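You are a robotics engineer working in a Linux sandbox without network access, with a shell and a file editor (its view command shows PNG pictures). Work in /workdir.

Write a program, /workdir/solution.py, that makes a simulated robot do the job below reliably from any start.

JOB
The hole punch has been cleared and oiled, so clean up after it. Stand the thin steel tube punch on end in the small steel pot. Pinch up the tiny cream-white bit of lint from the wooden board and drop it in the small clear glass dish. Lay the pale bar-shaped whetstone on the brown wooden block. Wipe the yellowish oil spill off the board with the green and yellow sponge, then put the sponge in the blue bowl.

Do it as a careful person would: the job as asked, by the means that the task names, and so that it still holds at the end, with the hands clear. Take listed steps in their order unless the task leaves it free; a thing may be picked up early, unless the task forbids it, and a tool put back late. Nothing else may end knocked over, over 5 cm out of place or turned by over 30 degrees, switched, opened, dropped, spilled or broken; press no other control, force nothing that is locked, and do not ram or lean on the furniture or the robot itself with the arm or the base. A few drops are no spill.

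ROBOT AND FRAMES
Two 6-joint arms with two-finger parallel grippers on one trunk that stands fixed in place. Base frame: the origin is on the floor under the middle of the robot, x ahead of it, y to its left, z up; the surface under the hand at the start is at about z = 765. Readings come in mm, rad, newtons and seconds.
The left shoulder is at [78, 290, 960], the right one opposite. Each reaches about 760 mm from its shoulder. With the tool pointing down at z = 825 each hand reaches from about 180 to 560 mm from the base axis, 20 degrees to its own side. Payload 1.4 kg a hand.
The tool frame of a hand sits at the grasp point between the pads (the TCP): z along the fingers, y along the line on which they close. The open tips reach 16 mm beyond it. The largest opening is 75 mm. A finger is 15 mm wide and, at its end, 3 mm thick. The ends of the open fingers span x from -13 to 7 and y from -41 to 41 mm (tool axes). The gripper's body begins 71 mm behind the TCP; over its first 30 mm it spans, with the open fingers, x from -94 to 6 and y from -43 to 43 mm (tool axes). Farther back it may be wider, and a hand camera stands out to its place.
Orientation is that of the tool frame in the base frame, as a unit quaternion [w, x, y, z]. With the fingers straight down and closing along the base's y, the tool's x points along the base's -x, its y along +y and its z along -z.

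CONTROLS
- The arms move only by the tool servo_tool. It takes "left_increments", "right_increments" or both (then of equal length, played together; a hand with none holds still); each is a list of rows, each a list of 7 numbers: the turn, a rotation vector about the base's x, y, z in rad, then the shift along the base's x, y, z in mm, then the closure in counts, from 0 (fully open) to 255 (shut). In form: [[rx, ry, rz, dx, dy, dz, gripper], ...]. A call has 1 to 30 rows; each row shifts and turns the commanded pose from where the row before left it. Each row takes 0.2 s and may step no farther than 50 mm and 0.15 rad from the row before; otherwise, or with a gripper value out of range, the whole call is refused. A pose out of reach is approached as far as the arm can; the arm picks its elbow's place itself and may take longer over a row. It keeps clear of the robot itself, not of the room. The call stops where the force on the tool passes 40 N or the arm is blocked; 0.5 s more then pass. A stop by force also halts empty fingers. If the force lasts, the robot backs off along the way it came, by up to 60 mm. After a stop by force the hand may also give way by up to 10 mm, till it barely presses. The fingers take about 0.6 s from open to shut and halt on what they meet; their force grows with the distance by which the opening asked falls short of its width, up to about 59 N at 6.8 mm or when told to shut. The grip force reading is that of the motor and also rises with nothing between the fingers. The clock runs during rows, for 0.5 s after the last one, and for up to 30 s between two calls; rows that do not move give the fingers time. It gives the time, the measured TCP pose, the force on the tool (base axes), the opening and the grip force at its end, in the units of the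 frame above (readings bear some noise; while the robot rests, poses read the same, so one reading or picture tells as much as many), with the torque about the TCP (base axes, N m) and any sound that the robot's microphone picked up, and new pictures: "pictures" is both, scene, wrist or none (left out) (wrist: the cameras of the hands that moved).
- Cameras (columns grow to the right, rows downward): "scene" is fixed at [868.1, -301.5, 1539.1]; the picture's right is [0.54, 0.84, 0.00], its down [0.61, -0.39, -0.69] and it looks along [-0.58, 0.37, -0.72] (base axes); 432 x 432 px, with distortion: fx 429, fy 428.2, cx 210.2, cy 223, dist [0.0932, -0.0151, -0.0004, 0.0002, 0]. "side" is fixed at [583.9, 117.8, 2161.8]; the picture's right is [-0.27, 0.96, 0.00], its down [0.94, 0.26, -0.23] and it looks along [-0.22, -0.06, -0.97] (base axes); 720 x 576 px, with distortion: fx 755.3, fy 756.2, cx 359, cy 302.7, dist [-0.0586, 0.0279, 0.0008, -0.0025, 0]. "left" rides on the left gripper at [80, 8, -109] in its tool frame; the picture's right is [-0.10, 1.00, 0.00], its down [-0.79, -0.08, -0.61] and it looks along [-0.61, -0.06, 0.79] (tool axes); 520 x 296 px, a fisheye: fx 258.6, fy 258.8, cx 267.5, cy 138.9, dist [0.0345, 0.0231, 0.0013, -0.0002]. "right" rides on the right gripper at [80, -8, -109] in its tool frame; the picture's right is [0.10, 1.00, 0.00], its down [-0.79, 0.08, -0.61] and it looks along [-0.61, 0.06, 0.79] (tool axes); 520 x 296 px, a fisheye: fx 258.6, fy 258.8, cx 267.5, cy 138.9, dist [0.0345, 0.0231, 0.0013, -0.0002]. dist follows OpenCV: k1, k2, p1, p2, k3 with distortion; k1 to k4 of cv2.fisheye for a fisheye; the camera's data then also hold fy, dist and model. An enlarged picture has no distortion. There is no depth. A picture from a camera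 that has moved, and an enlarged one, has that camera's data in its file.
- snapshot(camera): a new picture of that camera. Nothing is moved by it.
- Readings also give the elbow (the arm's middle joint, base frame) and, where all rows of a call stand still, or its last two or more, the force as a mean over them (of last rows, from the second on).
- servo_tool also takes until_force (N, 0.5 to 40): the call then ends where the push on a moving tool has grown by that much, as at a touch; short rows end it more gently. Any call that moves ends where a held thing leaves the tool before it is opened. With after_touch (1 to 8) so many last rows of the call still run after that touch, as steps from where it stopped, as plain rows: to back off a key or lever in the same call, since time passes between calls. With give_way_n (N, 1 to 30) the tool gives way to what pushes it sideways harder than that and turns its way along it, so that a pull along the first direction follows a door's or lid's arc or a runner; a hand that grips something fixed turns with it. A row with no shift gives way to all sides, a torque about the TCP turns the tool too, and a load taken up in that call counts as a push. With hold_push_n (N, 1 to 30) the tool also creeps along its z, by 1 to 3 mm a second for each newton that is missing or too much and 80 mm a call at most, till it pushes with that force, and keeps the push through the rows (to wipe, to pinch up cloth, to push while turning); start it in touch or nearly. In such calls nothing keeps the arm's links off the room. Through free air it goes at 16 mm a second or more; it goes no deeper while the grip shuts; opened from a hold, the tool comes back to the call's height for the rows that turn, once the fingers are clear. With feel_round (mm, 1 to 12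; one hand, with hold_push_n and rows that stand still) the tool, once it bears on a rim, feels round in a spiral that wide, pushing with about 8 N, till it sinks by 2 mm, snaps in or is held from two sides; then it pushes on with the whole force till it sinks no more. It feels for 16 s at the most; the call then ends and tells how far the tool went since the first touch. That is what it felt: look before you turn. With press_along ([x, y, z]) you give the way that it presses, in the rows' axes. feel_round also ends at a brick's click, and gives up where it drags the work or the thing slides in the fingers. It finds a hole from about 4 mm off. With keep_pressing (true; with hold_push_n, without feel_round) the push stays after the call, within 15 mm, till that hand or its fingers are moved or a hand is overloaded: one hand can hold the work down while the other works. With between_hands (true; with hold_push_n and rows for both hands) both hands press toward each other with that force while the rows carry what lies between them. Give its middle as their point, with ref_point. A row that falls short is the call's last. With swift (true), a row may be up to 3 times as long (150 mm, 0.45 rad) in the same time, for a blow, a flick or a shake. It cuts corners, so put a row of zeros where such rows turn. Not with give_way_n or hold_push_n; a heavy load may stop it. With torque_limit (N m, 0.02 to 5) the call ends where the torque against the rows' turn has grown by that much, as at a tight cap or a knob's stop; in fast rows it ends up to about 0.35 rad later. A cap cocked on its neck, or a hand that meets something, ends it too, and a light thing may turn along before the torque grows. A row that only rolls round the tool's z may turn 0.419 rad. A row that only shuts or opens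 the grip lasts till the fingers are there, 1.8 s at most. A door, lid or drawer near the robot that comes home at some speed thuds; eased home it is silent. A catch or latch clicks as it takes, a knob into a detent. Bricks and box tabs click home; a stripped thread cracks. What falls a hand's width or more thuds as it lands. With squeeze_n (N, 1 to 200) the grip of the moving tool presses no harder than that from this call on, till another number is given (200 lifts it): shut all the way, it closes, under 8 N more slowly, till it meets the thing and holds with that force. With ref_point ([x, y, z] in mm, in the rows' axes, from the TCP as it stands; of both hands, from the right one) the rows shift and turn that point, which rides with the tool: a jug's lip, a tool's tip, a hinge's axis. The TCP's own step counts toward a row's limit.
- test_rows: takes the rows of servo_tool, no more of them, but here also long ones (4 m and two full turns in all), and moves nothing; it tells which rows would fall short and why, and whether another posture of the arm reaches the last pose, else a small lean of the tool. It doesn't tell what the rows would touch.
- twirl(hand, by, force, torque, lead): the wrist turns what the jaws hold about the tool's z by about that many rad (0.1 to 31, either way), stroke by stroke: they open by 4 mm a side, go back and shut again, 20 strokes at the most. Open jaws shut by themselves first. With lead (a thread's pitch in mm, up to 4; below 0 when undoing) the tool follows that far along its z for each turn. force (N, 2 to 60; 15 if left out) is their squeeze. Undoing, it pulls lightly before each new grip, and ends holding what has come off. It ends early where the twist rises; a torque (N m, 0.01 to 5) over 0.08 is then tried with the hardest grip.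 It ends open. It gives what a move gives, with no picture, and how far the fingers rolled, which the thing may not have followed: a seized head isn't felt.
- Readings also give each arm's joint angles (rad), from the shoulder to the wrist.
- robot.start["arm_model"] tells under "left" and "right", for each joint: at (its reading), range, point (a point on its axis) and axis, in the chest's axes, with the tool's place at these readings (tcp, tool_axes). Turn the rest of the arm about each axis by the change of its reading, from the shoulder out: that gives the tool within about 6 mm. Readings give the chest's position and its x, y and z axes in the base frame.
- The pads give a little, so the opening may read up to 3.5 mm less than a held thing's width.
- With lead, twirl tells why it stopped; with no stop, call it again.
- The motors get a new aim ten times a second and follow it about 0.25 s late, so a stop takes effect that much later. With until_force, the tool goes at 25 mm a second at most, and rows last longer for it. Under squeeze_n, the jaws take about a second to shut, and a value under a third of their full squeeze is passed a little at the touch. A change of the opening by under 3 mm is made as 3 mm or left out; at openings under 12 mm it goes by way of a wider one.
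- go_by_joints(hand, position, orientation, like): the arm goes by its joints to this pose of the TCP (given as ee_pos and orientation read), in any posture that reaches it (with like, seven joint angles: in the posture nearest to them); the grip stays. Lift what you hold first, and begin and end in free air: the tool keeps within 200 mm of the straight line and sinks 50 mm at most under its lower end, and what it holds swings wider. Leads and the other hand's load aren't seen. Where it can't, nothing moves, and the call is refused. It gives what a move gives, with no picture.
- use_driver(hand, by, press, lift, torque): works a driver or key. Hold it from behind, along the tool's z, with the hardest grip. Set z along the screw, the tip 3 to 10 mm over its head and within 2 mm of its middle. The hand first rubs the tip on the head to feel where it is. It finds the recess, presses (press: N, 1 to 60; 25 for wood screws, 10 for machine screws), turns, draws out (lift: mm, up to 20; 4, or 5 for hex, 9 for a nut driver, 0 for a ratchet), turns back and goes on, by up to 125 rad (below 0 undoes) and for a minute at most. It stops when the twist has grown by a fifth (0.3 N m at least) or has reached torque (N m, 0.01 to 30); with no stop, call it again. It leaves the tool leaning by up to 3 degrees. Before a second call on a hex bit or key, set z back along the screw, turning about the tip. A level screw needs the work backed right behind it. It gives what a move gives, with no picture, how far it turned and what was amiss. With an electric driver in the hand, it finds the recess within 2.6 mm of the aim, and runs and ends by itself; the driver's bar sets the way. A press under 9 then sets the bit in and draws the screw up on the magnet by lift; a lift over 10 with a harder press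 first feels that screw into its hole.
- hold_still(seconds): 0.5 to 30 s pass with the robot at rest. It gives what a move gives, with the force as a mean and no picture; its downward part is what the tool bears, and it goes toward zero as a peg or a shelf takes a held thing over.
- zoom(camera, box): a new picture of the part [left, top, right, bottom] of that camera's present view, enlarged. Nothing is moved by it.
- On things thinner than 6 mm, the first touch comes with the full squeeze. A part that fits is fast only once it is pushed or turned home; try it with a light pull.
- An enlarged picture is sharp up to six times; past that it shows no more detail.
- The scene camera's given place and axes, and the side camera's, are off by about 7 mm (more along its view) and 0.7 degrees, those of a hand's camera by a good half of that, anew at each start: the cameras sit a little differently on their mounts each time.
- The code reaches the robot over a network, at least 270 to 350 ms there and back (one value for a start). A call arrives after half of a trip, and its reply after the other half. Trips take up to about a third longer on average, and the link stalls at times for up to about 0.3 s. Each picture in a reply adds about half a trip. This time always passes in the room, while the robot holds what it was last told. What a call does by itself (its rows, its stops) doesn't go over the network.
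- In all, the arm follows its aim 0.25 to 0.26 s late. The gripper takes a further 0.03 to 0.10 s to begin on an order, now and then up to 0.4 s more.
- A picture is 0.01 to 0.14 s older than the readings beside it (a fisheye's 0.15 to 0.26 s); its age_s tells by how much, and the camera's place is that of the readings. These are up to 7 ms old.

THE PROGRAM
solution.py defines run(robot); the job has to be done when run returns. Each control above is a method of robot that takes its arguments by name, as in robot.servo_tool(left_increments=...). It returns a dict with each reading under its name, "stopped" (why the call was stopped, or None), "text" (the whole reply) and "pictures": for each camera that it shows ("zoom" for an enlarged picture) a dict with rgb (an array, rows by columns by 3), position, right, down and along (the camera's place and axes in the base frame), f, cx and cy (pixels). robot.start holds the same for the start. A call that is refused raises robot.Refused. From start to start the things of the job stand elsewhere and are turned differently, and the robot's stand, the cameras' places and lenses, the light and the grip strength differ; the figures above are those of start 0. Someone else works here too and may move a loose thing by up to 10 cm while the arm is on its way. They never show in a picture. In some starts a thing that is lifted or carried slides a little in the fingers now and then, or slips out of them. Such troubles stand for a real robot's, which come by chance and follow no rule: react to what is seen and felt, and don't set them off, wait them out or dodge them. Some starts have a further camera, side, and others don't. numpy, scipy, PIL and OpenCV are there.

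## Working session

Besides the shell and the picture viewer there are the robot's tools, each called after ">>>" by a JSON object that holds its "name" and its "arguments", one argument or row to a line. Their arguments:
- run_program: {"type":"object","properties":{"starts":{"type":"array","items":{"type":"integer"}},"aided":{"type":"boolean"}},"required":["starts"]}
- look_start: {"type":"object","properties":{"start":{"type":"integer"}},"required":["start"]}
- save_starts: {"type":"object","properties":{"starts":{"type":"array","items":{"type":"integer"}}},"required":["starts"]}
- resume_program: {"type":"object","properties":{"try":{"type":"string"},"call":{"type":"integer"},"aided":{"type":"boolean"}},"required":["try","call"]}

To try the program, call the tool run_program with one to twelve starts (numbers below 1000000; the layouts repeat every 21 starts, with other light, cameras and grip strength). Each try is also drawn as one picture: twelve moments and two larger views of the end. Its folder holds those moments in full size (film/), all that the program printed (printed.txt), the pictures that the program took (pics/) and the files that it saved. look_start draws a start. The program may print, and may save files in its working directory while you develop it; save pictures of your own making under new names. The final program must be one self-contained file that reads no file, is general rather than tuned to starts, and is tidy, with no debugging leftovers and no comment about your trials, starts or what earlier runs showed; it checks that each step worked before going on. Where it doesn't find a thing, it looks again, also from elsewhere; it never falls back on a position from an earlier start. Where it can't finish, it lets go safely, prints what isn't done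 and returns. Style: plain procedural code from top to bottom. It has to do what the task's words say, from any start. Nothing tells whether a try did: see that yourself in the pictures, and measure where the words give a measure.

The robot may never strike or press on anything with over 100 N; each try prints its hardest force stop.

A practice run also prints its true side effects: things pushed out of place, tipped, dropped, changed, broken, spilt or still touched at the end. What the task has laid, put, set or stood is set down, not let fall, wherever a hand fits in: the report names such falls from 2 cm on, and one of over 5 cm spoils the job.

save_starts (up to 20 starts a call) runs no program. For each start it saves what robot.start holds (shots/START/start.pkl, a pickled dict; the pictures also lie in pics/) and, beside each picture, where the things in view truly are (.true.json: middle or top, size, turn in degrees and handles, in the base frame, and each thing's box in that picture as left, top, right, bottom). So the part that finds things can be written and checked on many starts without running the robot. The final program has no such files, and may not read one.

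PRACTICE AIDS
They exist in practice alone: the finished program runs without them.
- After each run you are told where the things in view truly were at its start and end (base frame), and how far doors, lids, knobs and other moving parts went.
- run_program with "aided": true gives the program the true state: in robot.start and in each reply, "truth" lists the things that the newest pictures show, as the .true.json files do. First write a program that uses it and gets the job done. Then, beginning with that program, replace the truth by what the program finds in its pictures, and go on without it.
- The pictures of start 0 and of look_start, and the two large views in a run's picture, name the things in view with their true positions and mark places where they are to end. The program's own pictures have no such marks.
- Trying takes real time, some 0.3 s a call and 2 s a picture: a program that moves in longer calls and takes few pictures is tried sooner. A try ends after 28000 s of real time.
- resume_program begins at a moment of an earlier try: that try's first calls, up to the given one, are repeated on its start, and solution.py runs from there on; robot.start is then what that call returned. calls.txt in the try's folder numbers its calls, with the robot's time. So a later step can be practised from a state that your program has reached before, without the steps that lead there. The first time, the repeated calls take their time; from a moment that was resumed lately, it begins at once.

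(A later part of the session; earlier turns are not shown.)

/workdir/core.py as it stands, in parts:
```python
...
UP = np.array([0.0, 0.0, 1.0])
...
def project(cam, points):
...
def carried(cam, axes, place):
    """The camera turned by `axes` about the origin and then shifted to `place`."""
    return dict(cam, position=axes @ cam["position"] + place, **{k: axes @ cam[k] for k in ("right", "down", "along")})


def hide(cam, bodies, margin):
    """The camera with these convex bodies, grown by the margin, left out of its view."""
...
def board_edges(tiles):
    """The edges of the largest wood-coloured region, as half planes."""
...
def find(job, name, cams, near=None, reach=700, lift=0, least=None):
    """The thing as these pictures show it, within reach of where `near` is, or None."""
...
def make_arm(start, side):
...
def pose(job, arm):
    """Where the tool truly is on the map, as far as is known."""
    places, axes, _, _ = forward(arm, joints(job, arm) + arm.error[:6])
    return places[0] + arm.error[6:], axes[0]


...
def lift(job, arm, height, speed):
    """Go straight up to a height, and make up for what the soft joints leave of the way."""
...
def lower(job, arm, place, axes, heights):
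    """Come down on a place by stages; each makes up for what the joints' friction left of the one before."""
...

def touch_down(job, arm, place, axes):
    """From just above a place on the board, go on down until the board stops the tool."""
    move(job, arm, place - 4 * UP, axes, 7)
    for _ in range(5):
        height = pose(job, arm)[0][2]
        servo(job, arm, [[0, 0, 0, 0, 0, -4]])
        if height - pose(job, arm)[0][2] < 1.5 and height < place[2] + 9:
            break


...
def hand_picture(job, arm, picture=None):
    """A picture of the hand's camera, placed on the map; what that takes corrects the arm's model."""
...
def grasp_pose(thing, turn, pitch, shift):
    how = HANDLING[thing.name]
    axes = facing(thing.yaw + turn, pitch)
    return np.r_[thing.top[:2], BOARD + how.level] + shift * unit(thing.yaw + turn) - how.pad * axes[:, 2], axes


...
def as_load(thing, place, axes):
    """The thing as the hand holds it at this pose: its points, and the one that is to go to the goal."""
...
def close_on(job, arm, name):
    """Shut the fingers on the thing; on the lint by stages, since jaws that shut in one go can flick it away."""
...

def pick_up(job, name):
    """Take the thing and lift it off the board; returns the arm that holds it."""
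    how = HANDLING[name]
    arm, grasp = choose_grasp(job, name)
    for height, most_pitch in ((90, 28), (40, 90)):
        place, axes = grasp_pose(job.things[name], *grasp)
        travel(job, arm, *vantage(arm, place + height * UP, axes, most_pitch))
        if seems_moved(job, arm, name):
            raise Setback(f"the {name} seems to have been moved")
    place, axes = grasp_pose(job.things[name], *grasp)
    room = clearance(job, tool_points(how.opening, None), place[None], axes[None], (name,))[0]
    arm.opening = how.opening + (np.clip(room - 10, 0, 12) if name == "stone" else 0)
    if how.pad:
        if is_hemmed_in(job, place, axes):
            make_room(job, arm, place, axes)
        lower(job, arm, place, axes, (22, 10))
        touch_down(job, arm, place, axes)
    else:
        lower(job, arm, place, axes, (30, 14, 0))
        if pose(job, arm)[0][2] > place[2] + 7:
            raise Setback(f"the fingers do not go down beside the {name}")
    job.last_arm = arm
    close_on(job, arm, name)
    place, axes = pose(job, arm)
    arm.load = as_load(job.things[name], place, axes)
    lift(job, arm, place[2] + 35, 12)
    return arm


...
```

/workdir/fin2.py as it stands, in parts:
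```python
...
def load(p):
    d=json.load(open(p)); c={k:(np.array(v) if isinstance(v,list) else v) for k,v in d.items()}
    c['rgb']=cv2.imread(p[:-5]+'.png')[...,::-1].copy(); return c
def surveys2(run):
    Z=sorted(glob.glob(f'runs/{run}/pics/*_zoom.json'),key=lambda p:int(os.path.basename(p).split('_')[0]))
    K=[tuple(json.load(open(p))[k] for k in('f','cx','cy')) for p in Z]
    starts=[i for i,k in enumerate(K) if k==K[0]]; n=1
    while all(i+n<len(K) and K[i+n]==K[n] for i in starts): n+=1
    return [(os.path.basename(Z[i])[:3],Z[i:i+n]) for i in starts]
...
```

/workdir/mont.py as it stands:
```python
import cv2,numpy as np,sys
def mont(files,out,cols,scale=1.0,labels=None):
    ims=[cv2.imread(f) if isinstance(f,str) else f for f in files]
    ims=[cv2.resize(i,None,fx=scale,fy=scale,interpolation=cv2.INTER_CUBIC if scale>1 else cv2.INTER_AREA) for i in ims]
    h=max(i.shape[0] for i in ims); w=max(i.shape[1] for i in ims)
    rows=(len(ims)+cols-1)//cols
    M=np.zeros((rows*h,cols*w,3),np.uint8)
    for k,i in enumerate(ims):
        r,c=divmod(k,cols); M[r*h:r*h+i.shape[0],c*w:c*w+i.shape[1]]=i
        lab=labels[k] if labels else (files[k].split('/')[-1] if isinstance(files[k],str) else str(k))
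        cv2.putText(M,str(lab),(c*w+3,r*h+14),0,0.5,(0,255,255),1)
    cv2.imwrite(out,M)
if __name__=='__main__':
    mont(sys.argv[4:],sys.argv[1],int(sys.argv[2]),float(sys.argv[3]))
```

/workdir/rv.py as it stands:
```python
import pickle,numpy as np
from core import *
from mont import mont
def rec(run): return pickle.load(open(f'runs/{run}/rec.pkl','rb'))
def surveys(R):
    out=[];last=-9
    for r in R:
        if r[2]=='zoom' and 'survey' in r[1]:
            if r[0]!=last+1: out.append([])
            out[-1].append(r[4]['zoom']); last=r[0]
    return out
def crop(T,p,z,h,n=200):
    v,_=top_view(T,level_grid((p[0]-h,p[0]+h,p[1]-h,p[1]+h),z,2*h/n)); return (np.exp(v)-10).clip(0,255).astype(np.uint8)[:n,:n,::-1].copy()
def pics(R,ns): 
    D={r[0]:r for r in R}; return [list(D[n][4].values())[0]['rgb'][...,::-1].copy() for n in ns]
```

```bash
cd /workdir; export OMP_NUM_THREADS=1 OPENBLAS_NUM_THREADS=1; grep -n -A14 'def rec' rv.py | head -30; cat > d72.py <<'EOF'
from fin2 import *
import sys,pickle
from multiprocessing import Pool
def one(run):
  try:
    R=rec(run); S=dict(R[0][3]); S['pictures']=R[0][4]
    k=[i for i,r in enumerate(R) if r[2]=='servo_tool' and 'left_increments' in r[5] and r[5]['left_increments'][-1][6]==211]
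    if not k: return None
    k=k[0]
    snaps=[i for i,r in enumerate(R) if r[2]=='snapshot' and r[4] and 'left' in r[4]]
    pre=[i for i in snaps if i<k]; post=[i for i in snaps if i>k]
    if len(pre)!=2: return None
    SV=surveys2(run); A=[hide(load(p),[],0) for p in SV[0][1]]
    job=SimpleNamespace(now=S,arms=[make_arm(S,s) for s in('left','right')],things={},tiles=A,old_tiles=A,edges=board_edges(A))
    arm=job.arms[0]; hand_picture(job,arm,S['pictures']['left'])
    def now(i): return [r[3] for r in R[:i] if r[2] in('servo_tool','hold_still')][-1]
    job.now=now(k); p,Rm=pose(job,arm); lint=SimpleNamespace(top=np.r_[p[:2],768],yaw=0)
    lint=find(job,'lint',A,lint,25,0,0.2)
    for i in pre:
        job.now=now(i); cam=hand_picture(job,arm,R[i][4]['left']); lint=find(job,'lint',[cam],lint,12,0,0.24) or lint
    job.now=now(k); p,Rm=pose(job,arm); seen=(lint.top-p)@Rm; eye=np.array([80,8,-109.])
    pred=eye+(seen-eye)*(13-eye[2])/(seen[2]-eye[2])
    j=post[0]; n=now(j); pic=R[j][4]['left']; Rr=Rotation.from_quat(np.roll(n['left_orientation'],-1)).as_matrix()
    lens=carried(carried(pic,Rr.T,-Rr.T@n['left_ee_pos']),np.eye(3),arm.mount)
    xs=np.arange(-14,14,0.25); uv=project(lens,np.array([[[x,y,13.] for x in xs] for y in(-1,0,1)])).astype(np.float32)
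    g=np.log(cv2.remap(pic['rgb'].mean(2).astype(np.float32),uv,None,cv2.INTER_LINEAR).mean(0)+10); m=g<(g.min()*0.6+g.max()*0.4)
    return run,seen.round(1),round(pred[0],1),round(xs[m].mean(),1),round(m.sum()/4,1),n['left_width']
  except Exception as e: return None
if __name__=='__main__':
    with Pool(2) as P: O=[o for o in P.map(one,sys.argv[1:]) if o]
    for o in O: print(*o)
    O=[o for o in O if 1<o[5]<12 and 5<o[4]<13]; X=np.array([[o[1][0],o[1][2]-13,1] for o in O]); y=np.array([o[3] for o in O]); P=np.array([o[2] for o in O])
    print(len(O),'sd obs',y.std(),'mean',y.mean(),'resid ray',(y-P).std(),(y-P).mean(),'resid x only',(y-X[:,0]).std(),(y-X[:,0]).mean(),'fit',np.linalg.lstsq(X,y,rcond=None)[0])
EOF
time python d72.py $(ls runs | grep -E '^(039|04[0-9]|05[2-7])')
```

```text
4:def rec(run): return pickle.load(open(f'runs/{run}/rec.pkl','rb'))
5-def surveys(R):
6-    out=[];last=-9
7-    for r in R:
8-        if r[2]=='zoom' and 'survey' in r[1]:
9-            if r[0]!=last+1: out.append([])
10-            out[-1].append(r[4]['zoom']); last=r[0]
11-    return out
12-def crop(T,p,z,h,n=200):
13-    v,_=top_view(T,level_grid((p[0]-h,p[0]+h,p[1]-h,p[1]+h),z,2*h/n)); return (np.exp(v)-10).clip(0,255).astype(np.uint8)[:n,:n,::-1].copy()
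14-def pics(R,ns): 
15-    D={r[0]:r for r in R}; return [list(D[n][4].values())[0]['rgb'][...,::-1].copy() for n in ns]
054_start115518 [ 0.9  1.5 11.4] -0.2 -0.1 6.5 6.9
054_start172 [ 2.1  1.8 10.4] 0.4 0.6 6.0 6.8
054_start179 [ 1.3  1.3 13.6] 1.7 1.1 5.5 6.6
054_start181 [ 0.8  1.2 11.3] -0.3 1.0 4.8 7.0
054_start52509 [-0.9  1.4 13.9] -0.3 0.9 6.0 6.7
054_start84013 [-0.2  0.   7.4] -4.0 -1.2 6.8 6.8
057_start115518 [ 2.5  1.4 11. ] 1.3 -0.2 5.2 6.9
057_start177 [3.7 0.4 3.5] -2.7 1.0 5.2 6.9
057_start186 [ 1.   3.5 12.7] 0.8 2.1 5.5 7.0
057_start198 [ 0.9 -0.9 14.5] 1.8 0.8 5.8 6.2
057_start207 [ 1.1  0.1 11.3] -0.0 1.1 5.0 7.0
057_start52509 [ 0.3  2.1 14.7] 1.5 -0.2 5.8 7.0
10 sd obs 0.8749857141690943 mean 0.48 resid ray 1.7083617883809037 0.45 resid x only 1.3768079023596576 -0.68 fit [0.35058107 0.13057674 0.29400065]
real	0m28.006s
user	0m45.822s
sys	0m3.978s
```

```bash
cd /workdir; python - <<'EOF'
s=open('core.py').read()
a='''def pick_up(job, name):
'''
b='''def centre_pads(job, arm, place, axes):
    """Set the fingertips down once more if they have landed so that only the edge of the pads would bite.

    The hand's camera looks aslant: where the board comes early, the thing also lies more to the camera's side.
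    """
    miss, _, early = (place - pose(job, arm)[0]) @ axes
    miss += 0.6 * max(early, 0)
    if abs(miss) > 5:
        place = place + 0.8 * miss * axes[:, 0] + max(early, 0) * UP
        lift(job, arm, place[2] + 16, 7)
        lower(job, arm, place, axes, [10])
        touch_down(job, arm, place, axes)


'''
assert s.count(a)==1; s=s.replace(a,b+a)
a='''        touch_down(job, arm, place, axes)
    else:
'''
b='''        touch_down(job, arm, place, axes)
        if name == "lint":
            centre_pads(job, arm, place, axes)
    else:
'''
assert s.count(a)==1; s=s.replace(a,b)
open('core.py','w').write(s)
EOF
awk 'length>120' core.py
cat > mkp5.py <<'EOF'
import pickle, zlib, base64
import numpy as np
from core import *
S,B,things,edges,e,mount,ms,g=pickle.load(open('v/u5.pkl','rb'))
S={k:S[k] for k in('arm_model','chest position')}
T={k:vars(v) for k,v in things.items()}
def plain(o):
    if isinstance(o,dict): return {k:plain(v) for k,v in o.items()}
    if isinstance(o,np.ndarray): return o.tolist()
    if isinstance(o,np.generic): return o.item()
    if isinstance(o,(list,tuple)): return [plain(v) for v in o]
    return o
src=open('core.py').read()+f'''
_D={plain(dict(S=S,T=T,e=e,mount=mount,g=g))!r}
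class _R:
    def __init__(s,r): s.r=r; s.start=_D['S']; s.Refused=r.Refused
    def servo_tool(s,**k):
        d=s.r.servo_tool(**k); h='left'
        print('  servo',len(k[h+'_increments']),k[h+'_increments'][-1][6],np.round(d[h+'_ee_pos'],1),d[h+'_width'],d[h+'_grasp_force'],np.round(d[h+'_contact_force']),d['stopped']); return d
    def __getattr__(s,n): return getattr(s.r,n)
def run(real):
    robot=_R(real)
    job = SimpleNamespace(robot=robot, now=real.start, things={{k:SimpleNamespace(**dict(v,top=np.array(v['top']))) for k,v in _D['T'].items()}})
    arm=make_arm(robot.start,'left'); arm.error=np.array(_D['e']); arm.opening=27
    place,axes=grasp_pose(job.things['lint'],*_D['g'])
    print('before',(place-pose(job,arm)[0])@axes); robot.snapshot(camera='left')
    centre_pads(job,arm,place,axes)
    print('after',(place-pose(job,arm)[0])@axes); robot.snapshot(camera='left')
    close_on(job,arm,'lint'); robot.snapshot(camera='left')
    place,axes=pose(job,arm); arm.load=as_load(job.things['lint'],place,axes); lift(job,arm,place[2]+35,12); robot.snapshot(camera='left')
'''
open('solution.py','w').write(src)
EOF
python mkp5.py
```

```text
(no output)
```

>>> {"name": "resume_program", "arguments": {
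  "try": "065_start734303",
  "call": 50
}}

```text
start 734303: the program ran to its end; ended at 149 s after 14 calls; force stops 0; side effects: lint is still touched; sponge was laid on the spill, not wiped over it; picture: runs/070_start734303/film.png
truly, at the start (base frame, mm): fine hole punch middle [368.0, -190.0, 768.0], turned 64.0 degrees; tool pot middle [527.0, -173.0, 790.0], turned -16.0 degrees; glass dish middle [500.0, 63.0, 774.0], turned -90.0 degrees; whetstone middle [599.0, 180.0, 788.0], turned 0.0 degrees; burnishing block middle [638.0, 6.0, 776.0], turned -32.0 degrees; sponge middle [414.0, 359.0, 781.0]; water bowl middle [569.0, 344.0, 793.0], turned -21.0 degrees
truly, at the end (base frame, mm): fine hole punch middle [544.0, -169.0, 807.0], turned 20.0 degrees; tool pot middle [527.0, -173.0, 790.0], turned -15.0 degrees; bit of lint middle [357.0, 103.0, 793.0], turned -90.0 degrees; glass dish middle [500.0, 63.0, 774.0], turned -90.0 degrees; whetstone middle [599.0, 180.0, 788.0], turned 0.0 degrees; burnishing block middle [638.0, 6.0, 776.0], turned -32.0 degrees; sponge middle [414.0, 359.0, 781.0]; water bowl middle [569.0, 344.0, 793.0], turned -21.0 degrees; stitched belt middle [415.0, -420.0, 775.0], its own corners [[394.0, 66.0, 766.0], [350.0, -916.0, 770.0], [466.0, -693.0, 779.0], [430.0, -266.0, 766.0]], 100% lying open; belt blank middle [451.0, -598.0, 716.0], its own corners [[719.0, -448.0, 785.0], [224.0, -558.0, 366.0], [632.0, -668.0, 777.0], [700.0, -657.0, 778.0]], 99% lying open; belt blank middle [474.0, -557.0, 721.0], its own corners [[900.0, -534.0, 773.0], [240.0, -517.0, 418.0], [245.0, -568.0, 715.0], [470.0, -581.0, 779.0]], 100% lying open; belt blank middle [488.0, -515.0, 734.0],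 its own corners [[911.0, -513.0, 771.0], [273.0, -516.0, 758.0], [276.0, -435.0, 464.0], [912.0, -531.0, 772.0]], 100% lying open; belt blank middle [498.0, -571.0, 730.0], its own corners [[915.0, -544.0, 772.0], [232.0, -534.0, 436.0], [230.0, -584.0, 670.0], [400.0, -608.0, 782.0]], 100% lying open; belt blank middle [494.0, -507.0, 728.0], its own corners [[848.0, -480.0, 768.0], [247.0, -485.0, 436.0], [266.0, -533.0, 751.0], [937.0, -504.0, 770.0]], 100% lying open; oily skewer middle [720.0, 0.0, 766.0], turned -90.0 degrees; belt blank middle [487.0, -572.0, 720.0], its own corners [[920.0, -574.0, 769.0], [266.0, -452.0, 442.0], [345.0, -613.0, 772.0], [801.0, -607.0, 767.0]], 100% lying open
before [ 3.13940429 -0.61428438  6.33255577]
  servo 7 163 [362.2  88.6 782.2] 27.0 0.0 [ 2. -2.  3.] None
  servo 7 163 [358.6  92.1 791. ] 27.0 0.0 [ 4. -4. -1.] None
  servo 4 163 [355.2  92.3 791.9] 27.0 0.1 [ 1. -0.  1.] None
  servo 3 163 [357.   91.4 782.3] 27.0 0.4 [-0.  0.  3.] None
  servo 1 163 [357.1  91.5 781.9] 27.0 0.0 [0. 0. 6.] None
after [-3.32017695 -0.70514323  6.93385712]
  servo 3 211 [357.5  92.5 781.8] 13.0 0.0 [-2.  2.  4.] None
  servo 3 224 [357.6  92.5 781.8] 10.1 0.3 [-3.  2.  4.] None
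  servo 3 238 [357.7  92.1 781.9] 7.0 15.5 [0. 0. 5.] None
  servo 3 255 [357.7  92.1 781.9] 7.0 15.8 [ 1. -0.  5.] None
  servo 7 255 [353.7  94.3 808.4] 7.0 16.5 [-1.  1. -0.] None
```

```bash
cd /workdir; cp core_v10.py solution.py; R=$(ls -d runs/*_start734303 | tail -1); echo $R; python - <<EOF
import glob,cv2,numpy as np
F=sorted(glob.glob('$R/pics/*left.png')); print(F)
I=[cv2.resize(cv2.imread(f)[60:150,215:315],(380,342),interpolation=cv2.INTER_CUBIC) for f in F[-4:]]
cv2.imwrite('v/a.png',np.hstack(I))
EOF
```

```text
runs/070_start734303
['runs/070_start734303/pics/065_left.png', 'runs/070_start734303/pics/072_left.png', 'runs/070_start734303/pics/078_left.png', 'runs/070_start734303/pics/081_left.png']
```

View /workdir/v/a.png

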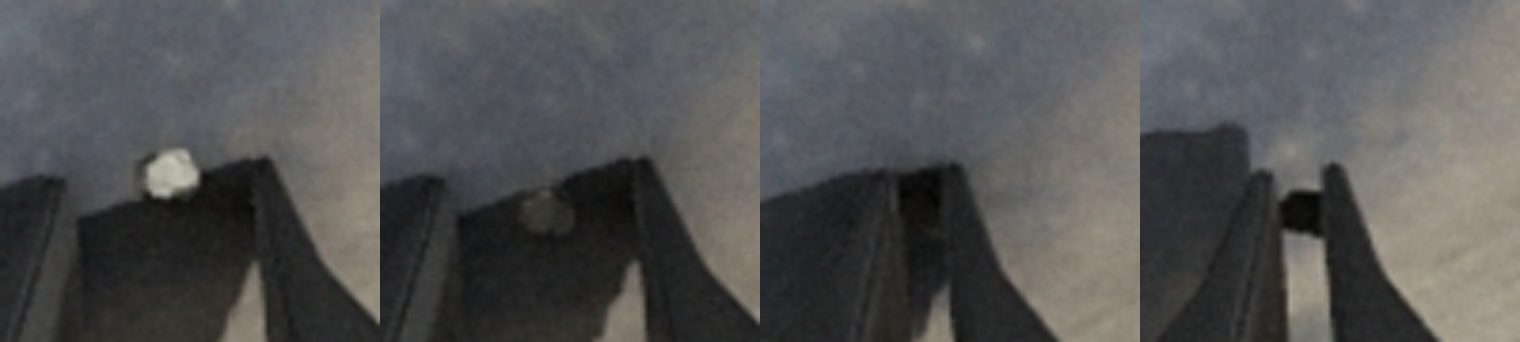

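```bash
cd /workdir; cp core.py core_v11.py; cp core.py solution.py; diff core_v10.py solution.py; python -c "
import solution
print([21*(39700+613*i)+r for i,r in enumerate([17,5,9,14,7,11,15,2,8,16,12,20])])"
```

```text
944a945,958
> def centre_pads(job, arm, place, axes):
>     """Set the fingertips down once more if they have landed so that only the edge of the pads would bite.
> 
>     The hand's camera looks aslant: where the board comes early, the thing also lies more to the camera's side.
>     """
>     miss, _, early = (place - pose(job, arm)[0]) @ axes
>     miss += 0.6 * max(early, 0)
>     if abs(miss) > 5:
>         place = place + 0.8 * miss * axes[:, 0] + max(early, 0) * UP
>         lift(job, arm, place[2] + 16, 7)
>         lower(job, arm, place, axes, [10])
>         touch_down(job, arm, place, axes)
> 
> 
961a976,977
>         if name == "lint":
>             centre_pads(job, arm, place, axes)
[833717, 846578, 859455, 872333, 885199, 898076, 910953, 923813, 936692, 949573, 962442, 975323]
```

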